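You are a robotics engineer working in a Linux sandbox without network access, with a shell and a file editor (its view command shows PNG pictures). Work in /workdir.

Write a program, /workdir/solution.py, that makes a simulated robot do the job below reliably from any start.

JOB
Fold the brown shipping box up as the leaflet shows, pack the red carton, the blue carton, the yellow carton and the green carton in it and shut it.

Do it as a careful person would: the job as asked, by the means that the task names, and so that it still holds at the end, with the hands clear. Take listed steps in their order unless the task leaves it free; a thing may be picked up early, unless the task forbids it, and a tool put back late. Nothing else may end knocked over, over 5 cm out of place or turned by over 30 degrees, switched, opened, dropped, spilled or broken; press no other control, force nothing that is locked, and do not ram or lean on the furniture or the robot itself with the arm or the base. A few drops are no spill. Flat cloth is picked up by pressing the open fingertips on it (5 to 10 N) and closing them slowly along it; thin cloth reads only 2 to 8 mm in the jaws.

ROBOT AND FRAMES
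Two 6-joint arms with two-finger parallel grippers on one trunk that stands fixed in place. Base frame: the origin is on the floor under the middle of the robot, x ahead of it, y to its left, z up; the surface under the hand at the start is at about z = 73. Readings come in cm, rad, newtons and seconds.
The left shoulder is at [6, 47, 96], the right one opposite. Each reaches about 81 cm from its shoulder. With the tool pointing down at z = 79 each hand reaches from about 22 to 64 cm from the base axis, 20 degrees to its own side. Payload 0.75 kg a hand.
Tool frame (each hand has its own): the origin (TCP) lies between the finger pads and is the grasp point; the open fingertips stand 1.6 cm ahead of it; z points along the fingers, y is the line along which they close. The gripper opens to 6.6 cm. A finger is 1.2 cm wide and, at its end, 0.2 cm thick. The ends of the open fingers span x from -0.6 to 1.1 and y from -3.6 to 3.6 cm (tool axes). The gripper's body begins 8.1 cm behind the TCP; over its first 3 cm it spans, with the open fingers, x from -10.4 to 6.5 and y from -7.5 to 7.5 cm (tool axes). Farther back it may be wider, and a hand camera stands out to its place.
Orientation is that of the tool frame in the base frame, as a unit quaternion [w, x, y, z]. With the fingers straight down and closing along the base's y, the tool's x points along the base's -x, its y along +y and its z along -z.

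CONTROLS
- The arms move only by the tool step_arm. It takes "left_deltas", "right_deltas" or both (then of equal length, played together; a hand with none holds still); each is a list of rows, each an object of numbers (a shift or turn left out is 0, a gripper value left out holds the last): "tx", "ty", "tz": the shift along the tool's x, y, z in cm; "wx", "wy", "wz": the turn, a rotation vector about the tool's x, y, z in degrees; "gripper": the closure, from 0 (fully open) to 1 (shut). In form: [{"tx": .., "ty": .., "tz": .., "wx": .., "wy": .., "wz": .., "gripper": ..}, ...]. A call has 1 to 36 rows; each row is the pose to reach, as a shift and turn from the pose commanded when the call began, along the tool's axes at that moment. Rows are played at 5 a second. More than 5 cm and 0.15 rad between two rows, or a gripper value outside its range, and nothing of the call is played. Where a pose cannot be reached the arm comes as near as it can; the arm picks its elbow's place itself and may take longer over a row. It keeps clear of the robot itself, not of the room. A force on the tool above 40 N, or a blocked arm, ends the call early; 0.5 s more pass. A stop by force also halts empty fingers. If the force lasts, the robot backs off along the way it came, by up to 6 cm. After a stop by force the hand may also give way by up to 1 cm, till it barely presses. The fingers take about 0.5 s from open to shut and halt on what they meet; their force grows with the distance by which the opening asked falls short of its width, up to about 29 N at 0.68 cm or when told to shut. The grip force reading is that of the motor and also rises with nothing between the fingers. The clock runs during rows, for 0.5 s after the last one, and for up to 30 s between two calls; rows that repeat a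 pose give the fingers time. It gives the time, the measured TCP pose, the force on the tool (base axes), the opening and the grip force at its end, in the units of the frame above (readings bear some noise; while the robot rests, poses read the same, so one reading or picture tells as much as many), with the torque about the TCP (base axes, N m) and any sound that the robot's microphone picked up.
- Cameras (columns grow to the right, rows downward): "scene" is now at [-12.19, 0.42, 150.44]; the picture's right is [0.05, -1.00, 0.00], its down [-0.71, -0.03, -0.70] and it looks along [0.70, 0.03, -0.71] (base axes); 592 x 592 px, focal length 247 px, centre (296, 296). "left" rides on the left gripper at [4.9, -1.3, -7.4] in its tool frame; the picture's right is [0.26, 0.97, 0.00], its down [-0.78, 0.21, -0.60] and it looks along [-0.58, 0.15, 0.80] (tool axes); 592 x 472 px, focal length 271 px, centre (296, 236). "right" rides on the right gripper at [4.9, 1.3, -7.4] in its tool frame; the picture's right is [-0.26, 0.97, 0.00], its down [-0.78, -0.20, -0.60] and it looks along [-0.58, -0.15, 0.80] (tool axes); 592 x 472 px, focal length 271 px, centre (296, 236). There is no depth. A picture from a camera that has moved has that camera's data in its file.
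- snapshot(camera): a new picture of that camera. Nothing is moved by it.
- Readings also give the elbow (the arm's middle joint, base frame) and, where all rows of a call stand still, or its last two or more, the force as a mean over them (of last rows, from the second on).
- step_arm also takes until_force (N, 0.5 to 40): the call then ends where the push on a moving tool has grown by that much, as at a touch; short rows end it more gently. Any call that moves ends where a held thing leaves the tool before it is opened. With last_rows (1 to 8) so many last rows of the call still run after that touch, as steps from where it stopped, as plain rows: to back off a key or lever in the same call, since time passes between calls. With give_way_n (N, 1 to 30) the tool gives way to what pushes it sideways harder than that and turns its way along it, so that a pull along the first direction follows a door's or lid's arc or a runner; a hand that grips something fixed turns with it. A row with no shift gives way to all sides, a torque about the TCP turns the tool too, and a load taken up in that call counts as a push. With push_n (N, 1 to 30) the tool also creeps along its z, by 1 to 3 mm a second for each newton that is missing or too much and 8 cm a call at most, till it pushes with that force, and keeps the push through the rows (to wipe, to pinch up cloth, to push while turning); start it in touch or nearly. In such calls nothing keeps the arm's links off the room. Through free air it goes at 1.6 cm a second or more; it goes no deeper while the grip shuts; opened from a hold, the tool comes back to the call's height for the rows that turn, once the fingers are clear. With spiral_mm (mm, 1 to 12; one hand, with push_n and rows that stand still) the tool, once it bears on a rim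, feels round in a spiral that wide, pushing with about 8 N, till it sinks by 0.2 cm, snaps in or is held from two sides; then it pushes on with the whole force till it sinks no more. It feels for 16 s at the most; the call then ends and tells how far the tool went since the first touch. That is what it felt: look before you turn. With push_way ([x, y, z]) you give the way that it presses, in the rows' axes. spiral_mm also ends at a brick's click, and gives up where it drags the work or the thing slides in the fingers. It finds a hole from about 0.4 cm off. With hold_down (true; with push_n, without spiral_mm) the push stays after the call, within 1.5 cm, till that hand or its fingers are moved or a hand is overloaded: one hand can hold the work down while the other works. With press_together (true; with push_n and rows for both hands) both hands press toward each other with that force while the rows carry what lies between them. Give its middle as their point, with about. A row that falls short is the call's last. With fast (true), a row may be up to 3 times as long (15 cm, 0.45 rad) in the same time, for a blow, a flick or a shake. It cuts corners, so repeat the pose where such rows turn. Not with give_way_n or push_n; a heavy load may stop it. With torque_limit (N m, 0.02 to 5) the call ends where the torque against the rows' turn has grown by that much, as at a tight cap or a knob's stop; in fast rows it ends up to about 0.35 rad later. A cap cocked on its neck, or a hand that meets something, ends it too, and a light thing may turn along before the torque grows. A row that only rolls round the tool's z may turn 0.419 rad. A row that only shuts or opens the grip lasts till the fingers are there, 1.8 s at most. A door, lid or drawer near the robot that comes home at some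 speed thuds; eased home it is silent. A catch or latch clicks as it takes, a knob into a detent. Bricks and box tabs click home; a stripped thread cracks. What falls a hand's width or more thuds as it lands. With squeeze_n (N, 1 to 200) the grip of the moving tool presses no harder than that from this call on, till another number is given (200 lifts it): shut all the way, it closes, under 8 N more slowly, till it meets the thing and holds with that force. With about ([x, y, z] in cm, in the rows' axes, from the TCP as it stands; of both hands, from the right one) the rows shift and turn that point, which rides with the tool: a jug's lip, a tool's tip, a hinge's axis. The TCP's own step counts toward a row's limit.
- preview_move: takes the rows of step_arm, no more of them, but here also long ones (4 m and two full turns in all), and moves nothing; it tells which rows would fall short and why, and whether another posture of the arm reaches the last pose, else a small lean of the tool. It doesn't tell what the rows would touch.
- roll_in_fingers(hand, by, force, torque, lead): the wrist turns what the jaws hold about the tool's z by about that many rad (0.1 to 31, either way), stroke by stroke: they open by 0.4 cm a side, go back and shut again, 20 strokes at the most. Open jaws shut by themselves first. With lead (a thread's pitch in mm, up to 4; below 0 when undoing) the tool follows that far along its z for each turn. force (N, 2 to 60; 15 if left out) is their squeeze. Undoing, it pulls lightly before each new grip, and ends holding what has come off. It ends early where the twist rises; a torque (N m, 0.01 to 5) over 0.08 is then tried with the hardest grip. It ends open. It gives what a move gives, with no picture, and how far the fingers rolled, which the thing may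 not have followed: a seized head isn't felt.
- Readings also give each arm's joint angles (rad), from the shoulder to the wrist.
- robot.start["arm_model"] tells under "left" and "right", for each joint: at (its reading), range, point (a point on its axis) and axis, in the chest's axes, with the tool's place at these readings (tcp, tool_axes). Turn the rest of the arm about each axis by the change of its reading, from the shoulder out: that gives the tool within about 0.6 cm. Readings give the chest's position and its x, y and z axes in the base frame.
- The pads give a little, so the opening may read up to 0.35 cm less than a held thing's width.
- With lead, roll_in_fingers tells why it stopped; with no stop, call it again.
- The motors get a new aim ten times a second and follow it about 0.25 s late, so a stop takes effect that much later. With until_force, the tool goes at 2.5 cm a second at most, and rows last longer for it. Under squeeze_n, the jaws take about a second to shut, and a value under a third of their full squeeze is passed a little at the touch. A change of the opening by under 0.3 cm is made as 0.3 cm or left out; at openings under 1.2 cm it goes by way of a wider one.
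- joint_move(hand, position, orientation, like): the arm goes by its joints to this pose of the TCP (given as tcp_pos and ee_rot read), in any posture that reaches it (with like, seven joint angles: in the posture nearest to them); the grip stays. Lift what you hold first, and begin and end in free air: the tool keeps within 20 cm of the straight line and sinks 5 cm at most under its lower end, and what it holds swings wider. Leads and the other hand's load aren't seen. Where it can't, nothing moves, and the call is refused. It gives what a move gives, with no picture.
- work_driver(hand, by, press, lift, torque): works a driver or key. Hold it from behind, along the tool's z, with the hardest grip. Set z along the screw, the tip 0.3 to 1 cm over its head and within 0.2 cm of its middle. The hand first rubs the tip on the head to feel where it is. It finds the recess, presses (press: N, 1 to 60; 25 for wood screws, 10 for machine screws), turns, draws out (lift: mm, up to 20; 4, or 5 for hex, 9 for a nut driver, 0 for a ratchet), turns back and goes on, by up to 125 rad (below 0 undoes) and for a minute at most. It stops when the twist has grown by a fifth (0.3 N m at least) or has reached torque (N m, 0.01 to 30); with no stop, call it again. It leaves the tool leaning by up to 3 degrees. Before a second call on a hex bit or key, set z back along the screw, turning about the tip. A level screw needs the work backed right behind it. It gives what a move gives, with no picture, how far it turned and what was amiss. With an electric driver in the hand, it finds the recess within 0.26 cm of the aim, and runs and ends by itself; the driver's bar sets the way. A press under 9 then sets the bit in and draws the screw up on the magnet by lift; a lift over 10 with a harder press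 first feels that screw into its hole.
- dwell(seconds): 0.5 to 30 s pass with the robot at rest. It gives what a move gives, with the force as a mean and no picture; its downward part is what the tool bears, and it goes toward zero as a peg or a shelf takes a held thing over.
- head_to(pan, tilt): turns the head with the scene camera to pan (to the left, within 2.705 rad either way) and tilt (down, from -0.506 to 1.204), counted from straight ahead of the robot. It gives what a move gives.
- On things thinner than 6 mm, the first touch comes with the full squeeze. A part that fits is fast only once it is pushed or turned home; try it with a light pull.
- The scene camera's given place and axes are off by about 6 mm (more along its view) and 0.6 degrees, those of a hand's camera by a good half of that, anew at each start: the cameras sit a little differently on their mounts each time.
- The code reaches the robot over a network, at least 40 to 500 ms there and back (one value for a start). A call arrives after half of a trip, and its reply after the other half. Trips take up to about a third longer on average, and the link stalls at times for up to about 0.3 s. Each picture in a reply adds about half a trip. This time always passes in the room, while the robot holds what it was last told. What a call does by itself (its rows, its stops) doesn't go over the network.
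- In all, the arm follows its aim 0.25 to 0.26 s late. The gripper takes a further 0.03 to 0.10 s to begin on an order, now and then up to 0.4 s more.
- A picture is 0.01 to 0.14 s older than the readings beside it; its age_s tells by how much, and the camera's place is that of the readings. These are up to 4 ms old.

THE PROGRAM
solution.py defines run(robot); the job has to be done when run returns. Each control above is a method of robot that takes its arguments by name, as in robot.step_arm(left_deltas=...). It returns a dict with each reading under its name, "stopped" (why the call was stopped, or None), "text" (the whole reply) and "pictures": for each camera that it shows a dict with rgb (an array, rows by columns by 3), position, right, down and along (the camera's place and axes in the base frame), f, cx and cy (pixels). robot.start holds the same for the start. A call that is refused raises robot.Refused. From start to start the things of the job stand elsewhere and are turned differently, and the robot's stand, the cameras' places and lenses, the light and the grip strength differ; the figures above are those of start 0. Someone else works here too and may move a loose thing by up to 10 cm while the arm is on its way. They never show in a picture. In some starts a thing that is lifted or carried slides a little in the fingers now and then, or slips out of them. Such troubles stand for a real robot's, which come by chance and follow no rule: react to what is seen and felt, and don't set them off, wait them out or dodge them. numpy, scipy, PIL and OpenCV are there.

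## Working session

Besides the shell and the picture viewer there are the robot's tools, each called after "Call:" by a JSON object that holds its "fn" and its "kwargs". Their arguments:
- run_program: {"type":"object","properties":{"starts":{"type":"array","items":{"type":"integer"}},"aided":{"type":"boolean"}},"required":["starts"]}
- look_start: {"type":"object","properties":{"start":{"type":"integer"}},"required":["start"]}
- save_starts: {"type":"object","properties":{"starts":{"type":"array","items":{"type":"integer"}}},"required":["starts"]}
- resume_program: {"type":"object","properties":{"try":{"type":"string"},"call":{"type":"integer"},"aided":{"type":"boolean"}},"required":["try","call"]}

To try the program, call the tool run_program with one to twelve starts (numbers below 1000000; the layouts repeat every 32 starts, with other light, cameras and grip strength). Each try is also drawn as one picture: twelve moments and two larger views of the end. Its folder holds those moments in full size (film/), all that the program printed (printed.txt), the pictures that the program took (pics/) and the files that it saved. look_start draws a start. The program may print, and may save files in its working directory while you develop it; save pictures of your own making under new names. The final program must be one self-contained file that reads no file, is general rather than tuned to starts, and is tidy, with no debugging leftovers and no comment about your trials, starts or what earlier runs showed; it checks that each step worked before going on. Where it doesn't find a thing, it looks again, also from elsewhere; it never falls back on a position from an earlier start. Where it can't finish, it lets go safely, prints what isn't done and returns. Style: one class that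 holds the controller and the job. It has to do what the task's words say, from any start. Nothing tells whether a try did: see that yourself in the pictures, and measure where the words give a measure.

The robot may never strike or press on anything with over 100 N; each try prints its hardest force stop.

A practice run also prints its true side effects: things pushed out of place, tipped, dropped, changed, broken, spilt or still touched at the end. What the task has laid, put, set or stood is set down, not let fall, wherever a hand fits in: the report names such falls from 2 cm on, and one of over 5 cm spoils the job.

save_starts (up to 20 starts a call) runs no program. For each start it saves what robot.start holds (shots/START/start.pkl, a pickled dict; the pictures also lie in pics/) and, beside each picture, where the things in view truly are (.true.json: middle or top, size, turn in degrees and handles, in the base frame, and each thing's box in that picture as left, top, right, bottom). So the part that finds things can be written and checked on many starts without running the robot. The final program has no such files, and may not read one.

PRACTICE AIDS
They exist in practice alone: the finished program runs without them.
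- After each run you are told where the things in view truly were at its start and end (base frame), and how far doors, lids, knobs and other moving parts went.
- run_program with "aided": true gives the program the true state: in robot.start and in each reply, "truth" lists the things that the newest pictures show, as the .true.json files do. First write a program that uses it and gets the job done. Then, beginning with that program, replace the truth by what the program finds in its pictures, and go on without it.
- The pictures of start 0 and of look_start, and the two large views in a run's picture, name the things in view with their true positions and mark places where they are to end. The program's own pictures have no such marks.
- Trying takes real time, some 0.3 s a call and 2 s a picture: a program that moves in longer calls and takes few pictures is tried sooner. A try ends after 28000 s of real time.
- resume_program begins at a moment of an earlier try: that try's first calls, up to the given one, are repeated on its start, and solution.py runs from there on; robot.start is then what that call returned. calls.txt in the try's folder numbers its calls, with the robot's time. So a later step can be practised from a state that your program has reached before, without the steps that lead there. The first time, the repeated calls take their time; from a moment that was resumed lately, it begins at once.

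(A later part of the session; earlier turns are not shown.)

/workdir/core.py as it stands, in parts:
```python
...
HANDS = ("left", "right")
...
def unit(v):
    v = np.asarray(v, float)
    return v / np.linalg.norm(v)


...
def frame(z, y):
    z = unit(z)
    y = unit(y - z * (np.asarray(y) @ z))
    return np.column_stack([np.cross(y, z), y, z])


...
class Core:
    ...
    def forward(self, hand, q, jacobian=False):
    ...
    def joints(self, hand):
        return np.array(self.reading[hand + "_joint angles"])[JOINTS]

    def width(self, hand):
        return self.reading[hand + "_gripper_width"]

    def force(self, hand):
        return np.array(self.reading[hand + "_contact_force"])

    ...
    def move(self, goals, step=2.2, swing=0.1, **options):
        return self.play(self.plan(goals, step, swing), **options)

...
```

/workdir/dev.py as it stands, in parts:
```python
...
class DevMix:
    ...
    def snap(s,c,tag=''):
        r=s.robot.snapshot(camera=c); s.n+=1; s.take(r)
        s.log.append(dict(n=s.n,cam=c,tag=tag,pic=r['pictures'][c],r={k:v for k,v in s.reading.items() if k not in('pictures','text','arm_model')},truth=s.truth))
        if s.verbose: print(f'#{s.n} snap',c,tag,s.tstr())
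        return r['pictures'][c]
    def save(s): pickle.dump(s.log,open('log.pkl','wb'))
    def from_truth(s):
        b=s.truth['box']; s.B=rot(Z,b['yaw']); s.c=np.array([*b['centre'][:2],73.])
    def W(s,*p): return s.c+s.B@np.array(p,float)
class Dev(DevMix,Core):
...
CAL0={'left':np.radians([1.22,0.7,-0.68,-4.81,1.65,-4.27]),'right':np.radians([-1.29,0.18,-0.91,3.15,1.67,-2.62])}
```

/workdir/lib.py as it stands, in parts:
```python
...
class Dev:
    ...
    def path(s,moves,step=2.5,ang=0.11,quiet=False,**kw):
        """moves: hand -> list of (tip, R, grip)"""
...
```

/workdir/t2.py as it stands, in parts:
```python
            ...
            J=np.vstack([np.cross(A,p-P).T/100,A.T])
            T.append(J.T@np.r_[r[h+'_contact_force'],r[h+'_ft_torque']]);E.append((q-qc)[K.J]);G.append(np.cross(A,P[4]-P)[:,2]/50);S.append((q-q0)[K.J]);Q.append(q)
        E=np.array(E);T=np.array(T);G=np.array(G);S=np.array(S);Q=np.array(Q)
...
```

Call:
{"fn": "run_program", "kwargs": {"starts": [0], "aided": true}}

```text
start 0: the program ran to its end; ended at 59 s after 29 calls; force stops 0; side effects: spares parcel is still touched; picture: runs/009_start0/film.png
truly, at the start (base frame, cm): brown shipping box middle [43.1, 3.1, 73.1], turned 161.0 degrees; red carton middle [51.0, 33.5, 74.2], turned -124.0 degrees; brown shipping box inside top [43.1, 3.0, 73.3], turned 161.0 degrees; blue carton middle [40.9, 43.4, 74.2], turned 110.0 degrees; yellow carton middle [37.6, -35.3, 73.9], turned 110.0 degrees; green carton middle [61.9, -40.6, 74.1], turned -74.0 degrees; brown shipping box lid middle [36.3, -16.4, 73.1], turned to 0.0 degrees (shut 90.0, open 0.0); brown shipping box back wall middle [39.6, -6.9, 73.1], turned to -0.0 degrees (shut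 90.0, open 0.0); brown shipping box left lid wing middle [46.6, -20.3, 73.1], turned to 0.0 degrees (shut 90.0, open 0.0); brown shipping box right front ear middle [35.3, 17.2, 73.1], turned to -0.0 degrees (shut 90.0, open 0.0); brown shipping box lid flap middle [33.1, -25.4, 73.1], turned to 0.0 degrees (shut 90.0, open 0.0); brown shipping box left back ear middle [51.0, -10.8, 73.1], turned to 0.0 degrees (shut 90.0, open 0.0); brown shipping box right lid wing middle [25.8, -13.0, 73.1], turned to 0.0 degrees (shut 90.0, open 0.0); brown shipping box wall top middle [47.5, 15.7, 73.1], turned to -0.0 degrees (shut 90.0, open 0.0); brown shipping box front wall middle [46.6, 13.1, 73.1], turned to -0.0 degrees (shut 90.0, open 0.0); brown shipping box inner wall middle [48.4, 18.2, 73.1], turned to -0.0 degrees (shut 90.0, open 0.0)
truly, at the end (base frame, cm): brown shipping box middle [44.3, 2.5, 73.1], turned 159.0 degrees; red carton middle [51.0, 33.5, 74.2], turned -124.0 degrees; brown shipping box inside top [44.2, 2.3, 73.3], turned 159.0 degrees; blue carton middle [40.9, 43.4, 74.2], turned 110.0 degrees; yellow carton middle [37.6, -35.3, 73.9], turned 110.0 degrees; green carton middle [61.9, -40.6, 74.1], turned -74.0 degrees; brown shipping box back wall middle [40.5, -7.4, 73.2], turned to 0.1 degrees (shut 90.0, open 0.0); brown shipping box right side middle [33.1, 6.9, 73.2], turned to 0.1 degrees (shut 90.0, open 0.0); brown shipping box right back ear middle [29.3, -3.0, 73.2], turned to 0.1 degrees (shut 90.0, open 0.0); brown shipping box right front ear middle [36.9, 16.9, 73.2], turned to 0.0 degrees (shut 90.0, open 0.0); brown shipping box lid middle [36.9, -16.7, 73.2], turned to -0.1 degrees (shut 90.0, open 0.0); brown shipping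 box front wall middle [48.1, 12.4, 73.2], turned to 0.0 degrees (shut 90.0, open 0.0); brown shipping box right lid wing middle [26.4, -13.0, 73.2], turned to -0.0 degrees (shut 90.0, open 0.0); brown shipping box left back ear middle [51.7, -11.7, 73.2], turned to 0.1 degrees (shut 90.0, open 0.0); brown shipping box wall top middle [49.1, 14.9, 73.2], turned to -0.0 degrees (shut 90.0, open 0.0); brown shipping box left side middle [55.6, -1.9, 73.2], turned to 0.1 degrees (shut 90.0, open 0.0)
truly, parts that move: brown shipping box lid turns from 90 (shut) to 0 (open) degrees: 0 at the start, -0.1 to 0 on the way, -0.1 at the end; brown shipping box back wall turns from 90 (shut) to 0 (open) degrees: -0 at the start, -0 to 0.2 on the way, 0.1 at the end; brown shipping box left lid wing turns from 90 (shut) to 0 (open) degrees: 0 at the start, 0 to 0 on the way, 0 at the end; brown shipping box right front ear turns from 90 (shut) to 0 (open) degrees: -0 at the start, -0 to -0 on the way, 0 at the end; brown shipping box lid flap turns from 90 (shut) to 0 (open) degrees: 0 at the start, 0 to 0 on the way, 0 at the end; brown shipping box left back ear turns from 90 (shut) to 0 (open) degrees: 0 at the start, 0 to 0.1 on the way, 0.1 at the end; brown shipping box right lid wing turns from 90 (shut) to 0 (open) degrees: 0 at the start, 0 to 0 on the way, -0 at the end; brown shipping box wall top turns from 90 (shut) to 0 (open) degrees: -0 at the start, -0 to -0 on the way, -0 at the end
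#6 L[10.72 -1.86  0.81] e[0.91 0.14 0.14] F[20. -9. 14.] w6.6 | [43.9, 2.7, 73.1] 160.0 t0 
#7 L[10.37 -1.97  0.99] e[ 0.72  0.03 -0.27] F[12. -2. -2.] w6.6 | [44.2, 2.6, 73.1] 159.0 t0 sR=2
#8 L[10.34 -1.97  1.03] e[ 0.75  0.03 -0.62] F[ 6.  0. -5.] w6.6 | [44.2, 2.5, 73.1] 159.0 t0 sR=2
#9 L[10.22 -2.02  1.62] e[ 0.83 -0.02 -0.82] F[ 7. -2. -6.] w6.6 | [44.3, 2.5, 73.1] 159.0 t0 sR=9
#10 L[10.1  -2.02  2.  ] e[ 1.05 -0.02 -1.16] F[ 8. -2. -7.] w6.6 | [44.3, 2.5, 73.1] 159.0 t0 sR=14
#11 L[ 8.53 -2.05  3.8 ] e[-0.05 -0.05 -0.02] F[ 0. -0. -4.] w6.6 | [44.3, 2.5, 73.1] 159.0 t0 
#12 L[ 7.97 -2.    4.46] e[-0.05  0.    0.08] F[ 1. -0. -2.] w6.6 | [44.3, 2.5, 73.1] 159.0 t0 
#13 snap left  [44.3, 2.5, 73.1] 159.0 t0 
#14 snap scene  [44.3, 2.5, 73.1] 159.0 t0 
#15 L[12.17 -1.97  4.48] e[-0.14  0.03  0.12] F[-5.  3. -3.] w6.6 | [44.3, 2.5, 73.1] 159.0 t0 
#16 L[12.47 -2.02  1.12] e[ 0.15 -0.02  0.16] F[ 3. -1.  2.] w6.6 | [44.3, 2.5, 73.1] 159.0 t0 
#17 L[ 9.57 -1.95  1.41] e[-0.25  0.05  0.25] F[ 5. -3.  2.] w6.6 | [44.3, 2.5, 73.1] 159.0 t0 
#18 L[ 7.66 -2.01  2.83] e[-0.16 -0.01  0.17] F[ 5. -4.  1.] w6.6 | [44.3, 2.5, 73.1] 159.0 t0 
#19 L[ 6.23 -2.11  4.09] e[-0.09 -0.11  0.22] F[ 4. -2.  1.] w6.6 | [44.3, 2.5, 73.1] 159.0 t0 
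#20 L[11.66 -2.15  3.94] e[-0.16 -0.15  0.08] F[-4.  3. -3.] w6.6 | [44.3, 2.5, 73.1] 159.0 t0 
#21 L[11.83 -2.14  1.98] e[ 0.01 -0.14  0.12] F[ 0. -1.  2.] w6.6 | [44.3, 2.5, 73.1] 159.0 t0 
#22 L[ 7.72 -2.01  2.93] e[-0.09 -0.01  0.07] F[ 5. -3.  1.] w6.6 | [44.3, 2.5, 73.1] 159.0 t0 
#23 L[ 4.71 -1.99  4.08] e[-0.11  0.01  0.22] F[ 5. -3.  1.] w6.6 | [44.3, 2.5, 73.1] 159.0 t0 
#24 L[10.64 -2.09  3.83] e[-0.18 -0.08 -0.03] F[-5.  3. -2.] w6.6 | [44.3, 2.5, 73.1] 159.0 t0 
#25 L[10.72 -2.09  2.87] e[-0.1  -0.09  0.01] F[-0. -1.  2.] w6.6 | [44.3, 2.5, 73.1] 159.0 t0 
#26 L[ 3.33 -2.04  4.01] e[ 0.02 -0.03  0.15] F[ 6. -3.  1.] w6.6 | [44.3, 2.5, 73.1] 159.0 t0 
#27 L[ 8.72 -2.1   3.88] e[-0.1  -0.09  0.02] F[-6.  4. -3.] w6.6 | [44.3, 2.5, 73.1] 159.0 t0 
#28 snap left  [44.3, 2.5, 73.1] 159.0 t0 
#29 snap scene  [44.3, 2.5, 73.1] 159.0 t0
```

```bash
cd /workdir; ls; cat core.py; cat dev.py; cat solution.py
```

```text
__pycache__
core.py
dev.py
geo.py
lib.py
mont.py
pics
pnp.pkl
runs
shots
solution.py
start0
summ.py
t1.py
t2.py
t3.py
t4.py
t5.py
vis0.py
import numpy as np
from scipy.spatial.transform import Rotation

HANDS = ("left", "right")
X, Y, Z = np.eye(3)
DOWN = np.diag([-1.0, 1.0, -1.0])
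JOINTS = [0, 1, 3, 4, 5, 6]
TIP = 1.6
JAW = 6.6
LEAD_UP = np.array([3, 10, 9, 4, 2, 4]) / 1000
LEAD_DOWN = np.array([-3, -28, -7, -4, -5, -4]) / 1000


def unit(v):
    v = np.asarray(v, float)
    return v / np.linalg.norm(v)


def turn(vector):
    angle = np.sqrt(vector @ vector)
    if angle < 1e-12:
        return np.eye(3)
    x, y, z = vector / angle
    k = np.array([[0, -z, y], [z, 0, -x], [-y, x, 0]])
    return np.eye(3) + np.sin(angle) * k + (1 - np.cos(angle)) * (k @ k)


def rot(axis, degrees):
    return turn(unit(axis) * np.radians(degrees))


def rotvec(matrix):
    return Rotation.from_matrix(matrix).as_rotvec()


def frame(z, y):
    z = unit(z)
    y = unit(y - z * (np.asarray(y) @ z))
    return np.column_stack([np.cross(y, z), y, z])


class Failure(Exception):
    pass


class Core:
    def __init__(self, robot):
        self.robot = robot
        self.reading = robot.start
        self.model = {h: self.arm_model(h) for h in HANDS}
        self.offset = {h: np.zeros(6) for h in HANDS}
        self.sent = {h: self.read_pose(h) for h in HANDS}
        self.aim = {h: self.joints(h) for h in HANDS}
        self.slip = {h: np.zeros(6) for h in HANDS}
        self.trim = {h: np.zeros(6) for h in HANDS}
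        self.gap = {h: self.width(h) for h in HANDS}

    def arm_model(self, hand):
        m = self.robot.start["arm_model"][hand]
        chest = np.array(self.robot.start["chest position"])
        u, _, v = np.linalg.svd(np.array(m["tool_axes"]).T)
        return dict(
            at=np.array(m["at"])[JOINTS], range=np.array(m["range"])[JOINTS],
            point=np.array(m["point"])[JOINTS] + chest,
            axis=np.array([unit(m["axis"][j]) for j in JOINTS]),
            tip=np.array(m["tcp"]) + chest + TIP * (u @ v)[:, 2], tool=u @ v)

    def forward(self, hand, q, jacobian=False):
        m = self.model[hand]
        r, t, axes, points = np.eye(3), np.zeros(3), [], []
        for axis, point, angle in zip(m["axis"], m["point"], q - m["at"]):
            axes.append(r @ axis)
            points.append(r @ point + t)
            r = r @ turn(axis * angle)
            t = points[-1] - r @ point
        tip = r @ m["tip"] + t
        if not jacobian:
            return tip, r @ m["tool"]
        axes = np.array(axes)
        return tip, r @ m["tool"], np.vstack([np.cross(axes, tip - np.array(points)).T, axes.T])

    def inverse(self, hand, tip, tool, q):
        low, high = (self.model[hand]["range"] + self.offset[hand][:, None] + [0.04, -0.04]).T
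        low[2] = 0.25
        weight = np.array([1, 1, 1, 10, 10, 10])
        for _ in range(40):
            p, r, jac = self.forward(hand, q, True)
            error = np.r_[tip - p, rotvec(tool @ r.T)] * weight
            if np.linalg.norm(error) < 0.005:
                break
            jac = jac * weight[:, None]
            step = np.linalg.solve(jac.T @ jac + 0.1 * np.eye(6), jac.T @ error)
            q = np.clip(q + step * min(1, 0.4 / abs(step).max()), low, high)
        return q, np.linalg.norm(error)

    def read_pose(self, hand):
        w, x, y, z = self.reading[hand + "_ee_rot"]
        return np.array(self.reading[hand + "_tcp_pos"]), Rotation.from_quat([x, y, z, w]).as_matrix()

    def joints(self, hand):
        return np.array(self.reading[hand + "_joint angles"])[JOINTS]

    def width(self, hand):
        return self.reading[hand + "_gripper_width"]

    def force(self, hand):
        return np.array(self.reading[hand + "_contact_force"])

    def pose(self, hand):
        return self.forward(hand, self.joints(hand) + self.offset[hand])

    def aimed(self, hand):
        return self.forward(hand, self.aim[hand] + self.offset[hand])

    def plan(self, goals, step, swing):
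        """goals: hand -> [(tip, tool, gap)]; gives hand -> [(motor angles, gap)], one for each row."""
        last = {h: (*self.aimed(h), self.gap[h]) for h in goals}
        q = {h: self.aim[h] + self.offset[h] for h in goals}
        rows = {h: [] for h in goals}
        for k in range(max(map(len, goals.values()))):
            goal = {}
            for h, way in goals.items():
                w = way[min(k, len(way) - 1)]
                goal[h] = (np.asarray(w[0], float), w[1], last[h][2] if len(w) < 3 or w[2] is None else w[2])
            count = max(max(np.linalg.norm(goal[h][0] - last[h][0]) / step,
                            np.linalg.norm(rotvec(last[h][1].T @ goal[h][1])) / swing) for h in goals)
            count = max(1, int(np.ceil(count - 1e-3)))
            for h in goals:
                (p0, r0, g0), (p1, r1, g1) = last[h], goal[h]
                for u in np.arange(1, count + 1) / count:
                    q[h], error = self.inverse(h, p0 + u * (p1 - p0), r0 @ turn(u * rotvec(r0.T @ r1)), q[h])
                    if error > 0.4:
                        raise Failure(f"the {h} hand cannot reach {np.round(p0 + u * (p1 - p0), 1)} {q[h]}")
                    rows[h].append((q[h] - self.offset[h], g0 + u * (g1 - g0)))
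            last = goal
        return rows

    def play(self, rows, lead=1.0, **options):
        total = len(next(iter(rows.values())))
        poses = {}
        for h, way in rows.items():
            poses[h] = []
            for q, gap in way:
                self.slip[h] = np.clip(self.slip[h] + (q - self.aim[h]) / 0.002, -1, 1)
                self.aim[h] = q
                push = (LEAD_UP + LEAD_DOWN) / 2 + lead * self.slip[h] * (LEAD_UP - LEAD_DOWN) / 2
                tip, tool = self.forward(h, q + push + self.trim[h])
                poses[h].append((tip - TIP * tool[:, 2], tool, gap))
        for first in range(0, total, 36):
            deltas = {}
            for h in rows:
                p0, r0 = self.sent[h]
                deltas[h + "_deltas"] = []
                for p, r, gap in poses[h][first:first + 36]:
                    values = np.r_[r0.T @ (p - p0), np.degrees(rotvec(r0.T @ r)), np.clip(1 - gap / JAW, 0, 1)]
                    deltas[h + "_deltas"].append(dict(zip(("tx", "ty", "tz", "wx", "wy", "wz", "gripper"), map(float, values))))
                self.sent[h], self.gap[h] = (p, r), gap
            self.reading = self.robot.step_arm(**deltas, **options)
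            self.after_call(rows)
            if self.reading["stopped"] or "out of reach" in self.reading["text"]:
                for h in rows:
                    self.sent[h], self.aim[h] = self.read_pose(h), self.joints(h)
                return False
        return True

    def after_call(self, rows):
        pass

    def move(self, goals, step=2.2, swing=0.1, **options):
        return self.play(self.plan(goals, step, swing), **options)

    def go(self, hand, tip, tool=None, gap=None, **options):
        return self.move({hand: [(tip, self.aimed(hand)[1] if tool is None else tool, gap)]}, **options)
import pickle, numpy as np
from core import *
np.set_printoptions(precision=2,suppress=True,linewidth=170)
SHORT={'right side':'sR','left side':'sL','right front ear':'feR','left front ear':'feL','right back ear':'beR','left back ear':'beL','front wall':'fw','wall top':'wt','inner wall':'iw','back wall':'bw','lid':'lid','lid flap':'flap','right lid wing':'wR','left lid wing':'wL'}
class DevMix:
    n=0; verbose=True
    def dev_init(s):
        s.log=[]; s.truth={}; s.take(s.robot.start); s.out=[]
    def take(s,r):
        s.truth={}
        for t in r.get('truth',[]) or []:
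            s.truth[t['name'].replace('brown shipping box','').strip() or 'box']=t
    def tstr(s):
        b=s.truth.get('box')
        return (f"{b['centre']} {b['yaw']} t{b['tilt']} " if b else '')+' '.join(f"{v}={s.truth[k]['now']:.0f}" for k,v in SHORT.items() if k in s.truth and abs(s.truth[k]['now'])>=1)
    def after_call(s,rows):
        s.n+=1; r=s.reading; s.take(r)
        odd=[l for l in r['text'].split('\n') if not l.startswith(('time','left_','right_','chest','head','left joints','right joints','truth'))]
        if odd or r['stopped']: print('  !!',r['stopped'],odd)
        if s.verbose:
            o=f"#{s.n}"
            for h in rows:
                p,R=s.pose(h); c,C=s.aimed(h)
                o+=f" {h[0].upper()}{s.B.T@(p-s.c)} e{s.B.T@(p-c)} F{(s.B.T@s.force(h)).round(0)} w{s.width(h):.1f}"
            print(o,'|',s.tstr())
    def snap(s,c,tag=''):
        r=s.robot.snapshot(camera=c); s.n+=1; s.take(r)
        s.log.append(dict(n=s.n,cam=c,tag=tag,pic=r['pictures'][c],r={k:v for k,v in s.reading.items() if k not in('pictures','text','arm_model')},truth=s.truth))
        if s.verbose: print(f'#{s.n} snap',c,tag,s.tstr())
        return r['pictures'][c]
    def save(s): pickle.dump(s.log,open('log.pkl','wb'))
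    def from_truth(s):
        b=s.truth['box']; s.B=rot(Z,b['yaw']); s.c=np.array([*b['centre'][:2],73.])
    def W(s,*p): return s.c+s.B@np.array(p,float)
class Dev(DevMix,Core):
    def __init__(s,robot):
        Core.__init__(s,robot); s.dev_init()
CAL0={'left':np.radians([1.22,0.7,-0.68,-4.81,1.65,-4.27]),'right':np.radians([-1.29,0.18,-0.91,3.15,1.67,-2.62])}
import sys; sys.path.insert(0,'/workdir')
from dev import *
def run(robot):
    d=Dev(robot); d.offset=CAL0; d.from_truth(); W=d.W; B=d.B
    try:
        d.verbose=False
        Rr=frame(B@[0,-.8,-1],-B@X)
        Rl=frame(B@[-.27,0,-1],B@X); o=-Rl[:,1]*3.3; y=-2
        d.move({'right':[(W(3,6.5,5),Rr,6)],'left':[(W(16,y,4)+o,Rl,6.6)]})
        d.go('right',W(3,6.5,.6),step=1)
        d.go('right',W(3,7.6,-1.8),step=.3)
        d.snap('scene'); d.from_truth()
        d.go('left',W(15.5,y,-.2)+o,step=1)
        d.verbose=True
        d.go('left',W(13.0,y,-0.2)+o,step=.3)
        def arc(a,r,dz=0): return W(9.65+r*np.cos(np.radians(a))-1.4,y,r*np.sin(np.radians(a))+dz)+o
        for a in (5,10,20,30,40,50): d.go('left',arc(a,4.6,0),step=.2)
        d.snap('left'); d.snap('scene')
        d.go('left',W(15.5,y,3.5)+o,step=.5)
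        d.go('left',W(15.5,y,.1)+o,step=.5)
        for x,z in ((13,.3),(11,1.8),(9.5,3),(15,3),(15,1),(11,2),(8,3),(14,3),(14,2),(6.5,3),(12,3)):
            d.go('left',W(x,y,z)+o,step=.5)
        d.snap('left'); d.snap('scene')
    finally: d.save()
```

```bash
cd /workdir; cat vis0.py; cat mont.py; ls runs; ls start0 start0/pics; cat shots/0/pics/*scene*.true.json | head -c 5000
```

```text
from lib import *
import cv2
from scipy.ndimage import map_coordinates
HALF=[(0,-17.95),(3.5,-17.95),(3.7,-18.25),(6.8,-18.25),(7,-17.95),(9.05,-17.95),(9.3,-13.6),(10,-13.52),(13.2,-13.52),(14.22,-11.55),(14.25,-7.7),(14.43,-7.7),(14.43,7.9),(14.25,7.9),(14.25,11.4),(13.15,13.35),(9.8,13.35),(9.7,13.6),(10.6,14.3),(11.5,15.3),(12.3,16.6),(13,18.05),(13,26.1),(9.2,27.7),(8.6,28.3),(7.45,32.2),(0,32.2)]
def outline(half):
    P=np.array(half+[(-x,y) for x,y in half[::-1]],float)
    pts=[];nrm=[]
    for a,b in zip(P,np.roll(P,-1,0)):
        L=np.linalg.norm(b-a)
        if L<.6: continue
        t=(b-a)/L
        for u in np.arange(.25,L-.2,.4): pts.append(a+t*u); nrm.append([t[1],-t[0]])
    return np.c_[pts,np.full(len(pts),.3)],np.c_[nrm,np.zeros(len(pts))]
def proj(P,C,R,pic):
    Q=(P-C)@R
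    return np.c_[Q[:,0]/Q[:,2]*pic['f']+pic['cx']-.5,Q[:,1]/Q[:,2]*pic['f']+pic['cy']-.5],Q[:,2]
def card(rgb):
    f=cv2.GaussianBlur(rgb.astype(np.float32),(0,0),.8)
    s=f.sum(2)+30
    return (f[...,0]-f[...,1])/s,s
def fit(pic,C,R,pts,nrm,ranges=(45,35,25,15,10,6,4,3,3)):
    c,s=card(pic['rgb']); h,w=c.shape
    for rg in ranges:
        u,z=proj(pts,C,R,pic); u2,_=proj(pts+.01*np.cross(Z,nrm),C,R,pic); u3,_=proj(pts+.01*nrm,C,R,pic)
        t=u2-u; t/=np.linalg.norm(t,axis=1)[:,None]; n=np.c_[t[:,1],-t[:,0]]; n*=np.sign(((u3-u)*n).sum(1))[:,None]
        ok=(z>2)&(u[:,0]>3)&(u[:,0]<w-4)&(u[:,1]>3)&(u[:,1]<h-4)
        k=np.arange(-rg-4,rg+4.01,.5)
        S=u[ok,None]+k[None,:,None]*n[ok,None]
        cs=map_coordinates(c,[S[...,1],S[...,0]],order=1,mode='nearest'); ss=map_coordinates(s,[S[...,1],S[...,0]],order=1,mode='nearest')
        g=cs[:,6:-10]-cs[:,10:-6]
        good=(cs[:,:-16]>.035)&(cs[:,16:]<-.015)&(ss[:,16:]>130)
        g=g*good
        i=g.argmax(1); m=g.max(1)>.02; ar=np.arange(len(i)); ii=np.clip(i,1,g.shape[1]-2)
        g0=cs[:,6:-10]-cs[:,10:-6]
        a,b,cc=g0[ar,ii-1],g0[ar,ii],g0[ar,ii+1]
        dd=k[8:-8][ii]+.5*np.clip(.5*(a-cc)/np.minimum(a-2*b+cc,-1e-6),-1,1)
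        P=pts[ok][m]; N=n[ok][m]; tg=(u[ok]+dd[:,None]*n[ok])[m]
        if len(P)<10: return C,R,0,9
        for it in range(5):
            def res(x):
                return ((proj(P,C+x[:3],Rot.from_rotvec(x[3:]).as_matrix()@R,pic)[0]-tg)*N).sum(1)
            r=res(np.zeros(6)); J=np.array([(res(e*1e-5)-r)/1e-5 for e in np.eye(6)]).T
            wt=1/(1+(r/max(.6,rg/5))**2)
            x=-np.linalg.solve(J.T@(J*wt[:,None])+np.diag([1,1,1,200,200,200])*rg**2/4,J.T@(r*wt))
            C=C+x[:3]; R=Rot.from_rotvec(x[3:]).as_matrix()@R
    k=abs(r)<1.5; fit.last=(P[k],N[k],tg[k])
    return C,R,int(k.sum()),np.median(abs(r))
def campose(pic,c,B):
    R=np.column_stack([pic['right'],pic['down'],pic['along']]); U,_,V=np.linalg.svd(R)
    return B.T@(pic['position']-c),B.T@U@V
def rect(pic,C,R,k=30):
    xs=np.arange(-16,16,1/k); ys=np.arange(-20,34,1/k); gx,gy=np.meshgrid(xs,ys,indexing='ij')
    P=np.c_[gx.ravel(),gy.ravel(),np.full(gx.size,.3)]
    u,z=proj(P,C,R,pic); u[z<1]=-99
    u=u.reshape(*gx.shape,2).astype(np.float32)
    return cv2.remap(pic['rgb'],u[...,0],u[...,1],cv2.INTER_LINEAR),z.reshape(gx.shape)
import sys
from PIL import Image, ImageDraw
def mont(files,out,cols=2,scale=1.0,rot=0,crop=None):
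    ims=[Image.open(f).convert('RGB') for f in files]
    if crop: ims=[i.crop(crop) for i in ims]
    ims=[i.rotate(rot).resize((int(i.width*scale),int(i.height*scale)),Image.LANCZOS) for i in ims]
    w=max(i.width for i in ims);h=max(i.height for i in ims)
    W=Image.new('RGB',(cols*w,((len(ims)-1)//cols+1)*h))
    for k,i in enumerate(ims):
        ImageDraw.Draw(i).text((3,3),files[k].split('/')[-1],fill=(255,255,0))
        W.paste(i,(k%cols*w,k//cols*h))
    W.save(out)
003_start0
004_start0
005_start0
005_start1
005_start12
006_start0
007_start0
008_start0
009_start0
start0:
pics

start0/pics:
000_left.json
000_left.png
000_right.json
000_right.png
000_scene.json
000_scene.png
{"time_s": 0.0, "things": [{"name": "brown shipping box", "centre": [43.1, 3.1, 73.1], "size": [19.3, 16.3, 0.3], "yaw": 161.0, "tilt": 0, "foot_top_z": [73.0, 73.3], "box": [264, 316, 324, 369]}, {"name": "red carton", "centre": [51.0, 33.5, 74.2], "size": [4.4, 4.4, 2.4], "yaw": -124.0, "tilt": 0, "foot_top_z": [73.0, 75.4], "box": [213, 312, 229, 327]}, {"name": "brown shipping box inside", "top": [43.1, 3.0, 73.3], "size": [16.6, 12.6], "yaw": 161.0}, {"name": "blue carton", "centre": [40.9, 43.4, 74.2], "size": [5.6, 3.8, 2.4], "yaw": 110.0, "tilt": 0, "foot_top_z": [73.0, 75.4], "box": [179, 331, 196, 346]}, {"name": "yellow carton", "centre": [37.6, -35.3, 73.9], "size": [6.0, 3.4, 1.8], "yaw": 110.0, "tilt": 0, "foot_top_z": [73.0, 74.8], "box": [392, 350, 413, 364]}, {"name": "green carton", "centre": [61.9, -40.6, 74.1], "size": [7.8, 2.8, 2.2], "yaw": -74.0, "tilt": 0, "foot_top_z": [73.0, 75.2], "box": [390, 302, 411, 313]}, {"name": "brown shipping box lid", "centre": [36.3, -16.4, 73.1], "moves": "turns", "axis": [-0.94, 0.33, 0.0], "pivot": [38.8, -9.1, 73.1], "now": 0.0, "shut_open":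 [90.0, 0.0], "box": [321, 333, 375, 390]}, {"name": "brown shipping box back wall", "centre": [39.6, -6.9, 73.1], "moves": "turns", "axis": [-0.94, 0.33, 0.0], "pivot": [40.4, -4.6, 73.1], "now": -0.0, "shut_open": [90.0, 0.0], "box": [307, 328, 336, 374]}, {"name": "brown shipping box left lid wing", "centre": [46.6, -20.3, 73.1], "handles": [[47.6, -21.8, 73.1]], "moves": "turns", "axis": [-0.33, -0.94, 0.0], "pivot": [45.0, -19.4, 73.1], "now": 0.0, "shut_open": [90.0, 0.0], "box": [337, 329, 373, 344]}, {"name": "brown shipping box right front ear", "centre": [35.3, 17.2, 73.1], "handles": [[36.4, 19.2, 73.1]], "moves": "turns", "axis": [0.94, -0.33, 0.0], "pivot": [34.3, 14.5, 73.1], "now": -0.0, "shut_open": [90.0, 0.0], "box": [246, 349, 265, 364]}, {"name": "brown shipping box lid flap", "centre": [33.1, -25.4, 73.1], "handles": [[32.7, -26.6, 73.1]], "moves": "turns", "axis": [-0.94, 0.33, 0.0], "pivot": [33.8, -23.6, 73.1], "now": 0.0, "shut_open": [90.0, 0.0], "box": [366, 347, 385, 390]}, {"name": "brown shipping box left back ear", "centre": [51.0, -10.8, 73.1], "handles": [[49.4, -12.4, 73.1]], "moves": "turns", "axis": [-0.94, 0.33, 0.0], "pivot": [52.0, -8.3, 73.1], "now": 0.0, "shut_open": [90.0, 0.0], "box": [323, 320, 339, 332]}, {"name": "brown shipping box right lid wing", "centre": [25.8, -13.0, 73.1], "handles": [[24.1, -13.6, 73.1]], "moves": "turns", "axis": [0.33, 0.94, 0.0], "pivot": [27.6, -13.3, 73.1], "now": 0.0, "shut_open": [90.0, 0.0], "box": [322, 374, 363, 398]}, {"name": "brown shipping box wall top", "centre": [47.5, 15.7, 73.1], "moves": "turns", "axis": [0.94, -0.33, 0.0], "pivot": [47.4, 15.3, 73.1], "now": -0.0, "shut_open": [90.0, 0.0], "box": [252, 313, 275, 349]}, {"name": "brown shipping box front wall", "centre": [46.6, 13.1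, 73.1], "moves": "turns", "axis": [0.94, -0.33, 0.0], "pivot": [45.8, 10.8, 73.1], "now": -0.0, "shut_open": [90.0, 0.0], "box": [252, 313, 286, 354]}, {"name": "brown shipping box inner wall", "centre": [48.4, 18.2, 73.1], "handles": [[48.9, 19.7, 73.1]], "moves": "turns", "axis": [0.94, -0.33, 0.0], "pivot": [47.6, 16.0, 73.1], "now": -0.0, "shut_open": [90.0, 0.0], "box": [241, 310, 273, 348]}]}
```

View /workdir/start0/pics/000_scene.png

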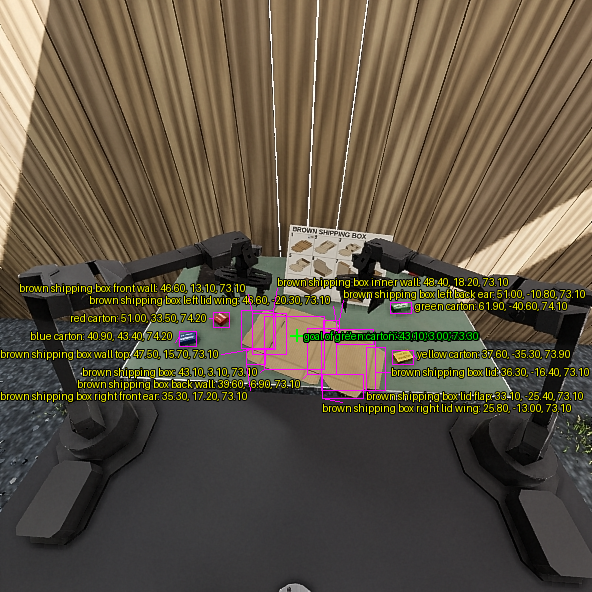

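```bash
cd /workdir; ls runs/009_start0 runs/009_start0/*/ pics; cat runs/009_start0/printed.txt | head -60
```

```text
pics:
a.png
all0.png
all1.png
b.png
mosaic.png

runs/009_start0:
calls.txt
film
film.png
log.pkl
pics
printed.txt
solution.py

runs/009_start0/film/:
00_0s.png
01_7s.png
02_10s.png
03_16s.png
04_21s.png
05_26s.png
06_33s.png
07_39s.png
08_46s.png
09_54s.png
10_58s.png
11_59s.png

runs/009_start0/pics/:
000_left.json
000_left.png
000_right.json
000_right.png
000_scene.json
000_scene.png
005_scene.json
005_scene.png
016_left.json
016_left.png
017_scene.json
017_scene.png
035_left.json
035_left.png
036_scene.json
036_scene.png
#6 L[10.72 -1.86  0.81] e[0.91 0.14 0.14] F[20. -9. 14.] w6.6 | [43.9, 2.7, 73.1] 160.0 t0 
#7 L[10.37 -1.97  0.99] e[ 0.72  0.03 -0.27] F[12. -2. -2.] w6.6 | [44.2, 2.6, 73.1] 159.0 t0 sR=2
#8 L[10.34 -1.97  1.03] e[ 0.75  0.03 -0.62] F[ 6.  0. -5.] w6.6 | [44.2, 2.5, 73.1] 159.0 t0 sR=2
#9 L[10.22 -2.02  1.62] e[ 0.83 -0.02 -0.82] F[ 7. -2. -6.] w6.6 | [44.3, 2.5, 73.1] 159.0 t0 sR=9
#10 L[10.1  -2.02  2.  ] e[ 1.05 -0.02 -1.16] F[ 8. -2. -7.] w6.6 | [44.3, 2.5, 73.1] 159.0 t0 sR=14
#11 L[ 8.53 -2.05  3.8 ] e[-0.05 -0.05 -0.02] F[ 0. -0. -4.] w6.6 | [44.3, 2.5, 73.1] 159.0 t0 
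#12 L[ 7.97 -2.    4.46] e[-0.05  0.    0.08] F[ 1. -0. -2.] w6.6 | [44.3, 2.5, 73.1] 159.0 t0 
#13 snap left  [44.3, 2.5, 73.1] 159.0 t0 
#14 snap scene  [44.3, 2.5, 73.1] 159.0 t0 
#15 L[12.17 -1.97  4.48] e[-0.14  0.03  0.12] F[-5.  3. -3.] w6.6 | [44.3, 2.5, 73.1] 159.0 t0 
#16 L[12.47 -2.02  1.12] e[ 0.15 -0.02  0.16] F[ 3. -1.  2.] w6.6 | [44.3, 2.5, 73.1] 159.0 t0 
#17 L[ 9.57 -1.95  1.41] e[-0.25  0.05  0.25] F[ 5. -3.  2.] w6.6 | [44.3, 2.5, 73.1] 159.0 t0 
#18 L[ 7.66 -2.01  2.83] e[-0.16 -0.01  0.17] F[ 5. -4.  1.] w6.6 | [44.3, 2.5, 73.1] 159.0 t0 
#19 L[ 6.23 -2.11  4.09] e[-0.09 -0.11  0.22] F[ 4. -2.  1.] w6.6 | [44.3, 2.5, 73.1] 159.0 t0 
#20 L[11.66 -2.15  3.94] e[-0.16 -0.15  0.08] F[-4.  3. -3.] w6.6 | [44.3, 2.5, 73.1] 159.0 t0 
#21 L[11.83 -2.14  1.98] e[ 0.01 -0.14  0.12] F[ 0. -1.  2.] w6.6 | [44.3, 2.5, 73.1] 159.0 t0 
#22 L[ 7.72 -2.01  2.93] e[-0.09 -0.01  0.07] F[ 5. -3.  1.] w6.6 | [44.3, 2.5, 73.1] 159.0 t0 
#23 L[ 4.71 -1.99  4.08] e[-0.11  0.01  0.22] F[ 5. -3.  1.] w6.6 | [44.3, 2.5, 73.1] 159.0 t0 
#24 L[10.64 -2.09  3.83] e[-0.18 -0.08 -0.03] F[-5.  3. -2.] w6.6 | [44.3, 2.5, 73.1] 159.0 t0 
#25 L[10.72 -2.09  2.87] e[-0.1  -0.09  0.01] F[-0. -1.  2.] w6.6 | [44.3, 2.5, 73.1] 159.0 t0 
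#26 L[ 3.33 -2.04  4.01] e[ 0.02 -0.03  0.15] F[ 6. -3.  1.] w6.6 | [44.3, 2.5, 73.1] 159.0 t0 
#27 L[ 8.72 -2.1   3.88] e[-0.1  -0.09  0.02] F[-6.  4. -3.] w6.6 | [44.3, 2.5, 73.1] 159.0 t0 
#28 snap left  [44.3, 2.5, 73.1] 159.0 t0 
#29 snap scene  [44.3, 2.5, 73.1] 159.0 t0 
```

```bash
cd /workdir; python - <<'E'
s=open('core.py').read()
s=s.replace("""                tip, tool = self.forward(h, q + push + self.trim[h])
""","""                self.motor[h] = q + push + self.trim[h]
                tip, tool = self.forward(h, self.motor[h])
""").replace("""        self.gap = {h: self.width(h) for h in HANDS}
""","""        self.gap = {h: self.width(h) for h in HANDS}
        self.motor = dict(self.aim)
""")
open('core.py','w').write(s)
s=open('dev.py').read()
s=s.replace("""        if s.verbose:
            o=f"#{s.n}\"""","""        s.out.append(dict(n=s.n,stopped=r['stopped'],truth=s.truth,**{h:dict(cmd=s.motor[h].copy(),q=s.joints(h),F=s.force(h),T=np.array(r[h+'_ft_torque']),w=s.width(h),ff=r[h+'_finger_force']) for h in HANDS}))
        if s.verbose:
            o=f"#{s.n}\"""").replace("""pickle.dump(s.log,open('log.pkl','wb'))""","""pickle.dump(s.log,open('log.pkl','wb')); pickle.dump(s.out,open('out.pkl','wb'))""").replace("w{s.width(h):.1f}\"","w{s.width(h):.1f}/{r[h+'_finger_force']:.0f}\"")
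open('dev.py','w').write(s)
E
cat > solution.py <<'E'
import sys; sys.path.insert(0,'/workdir')
from dev import *
def run(robot):
    d=Dev(robot); d.offset=CAL0; d.from_truth(); W=d.W; B=d.B
    try:
        h='left'
        out=unit(np.r_[(W(9,0,0)-[6,47,0])[:2],0])
        def pose(th,gap,press,x=8.8):
            a=np.radians(th); y=B@[np.cos(a),0,np.sin(a)]; z=B@[np.sin(a),0,-np.cos(a)]
            return (W(x,0,.3)+y*gap/2-press*(Z+.5*out),frame(z,y),gap)
        d.move({h:[pose(-3,6.6,-3)]})
        d.move({h:[pose(-3,6.6,-.4)]},step=1)
        d.move({h:[pose(-3,6.6,.3)]},step=.3)
        d.move({h:[pose(-3,6.6,1)]},step=.3)
        d.move({h:[pose(-3,6.6,2)]},step=.3)
        d.snap('left')
        d.move({h:[pose(-3,5.8,2)]},step=.3)
        d.move({h:[pose(-3,5.3,2)]},step=.3)
        for th in (3,10,17,24,31): 
            d.move({h:[pose(th,5.2,2)]},swing=.03)
        d.snap('left'); d.snap('scene')
        d.move({h:[pose(31,6.6,2)]})
        d.move({h:[pose(0,6.6,2)]},swing=.05)
        d.snap('left')
        for g,th in ((5.5,0),(4.8,5),(4,10),(3,15),(2,20),(1,20)):
            d.move({h:[pose(th,g,2)]},swing=.03)
        d.snap('left'); d.snap('scene')
        d.move({h:[pose(0,5,1)]},swing=.05)
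        d.move({h:[pose(0,5,-7)]})
        d.snap('left'); d.snap('scene')
    finally: d.save()
E
```

```text
(no output)
```

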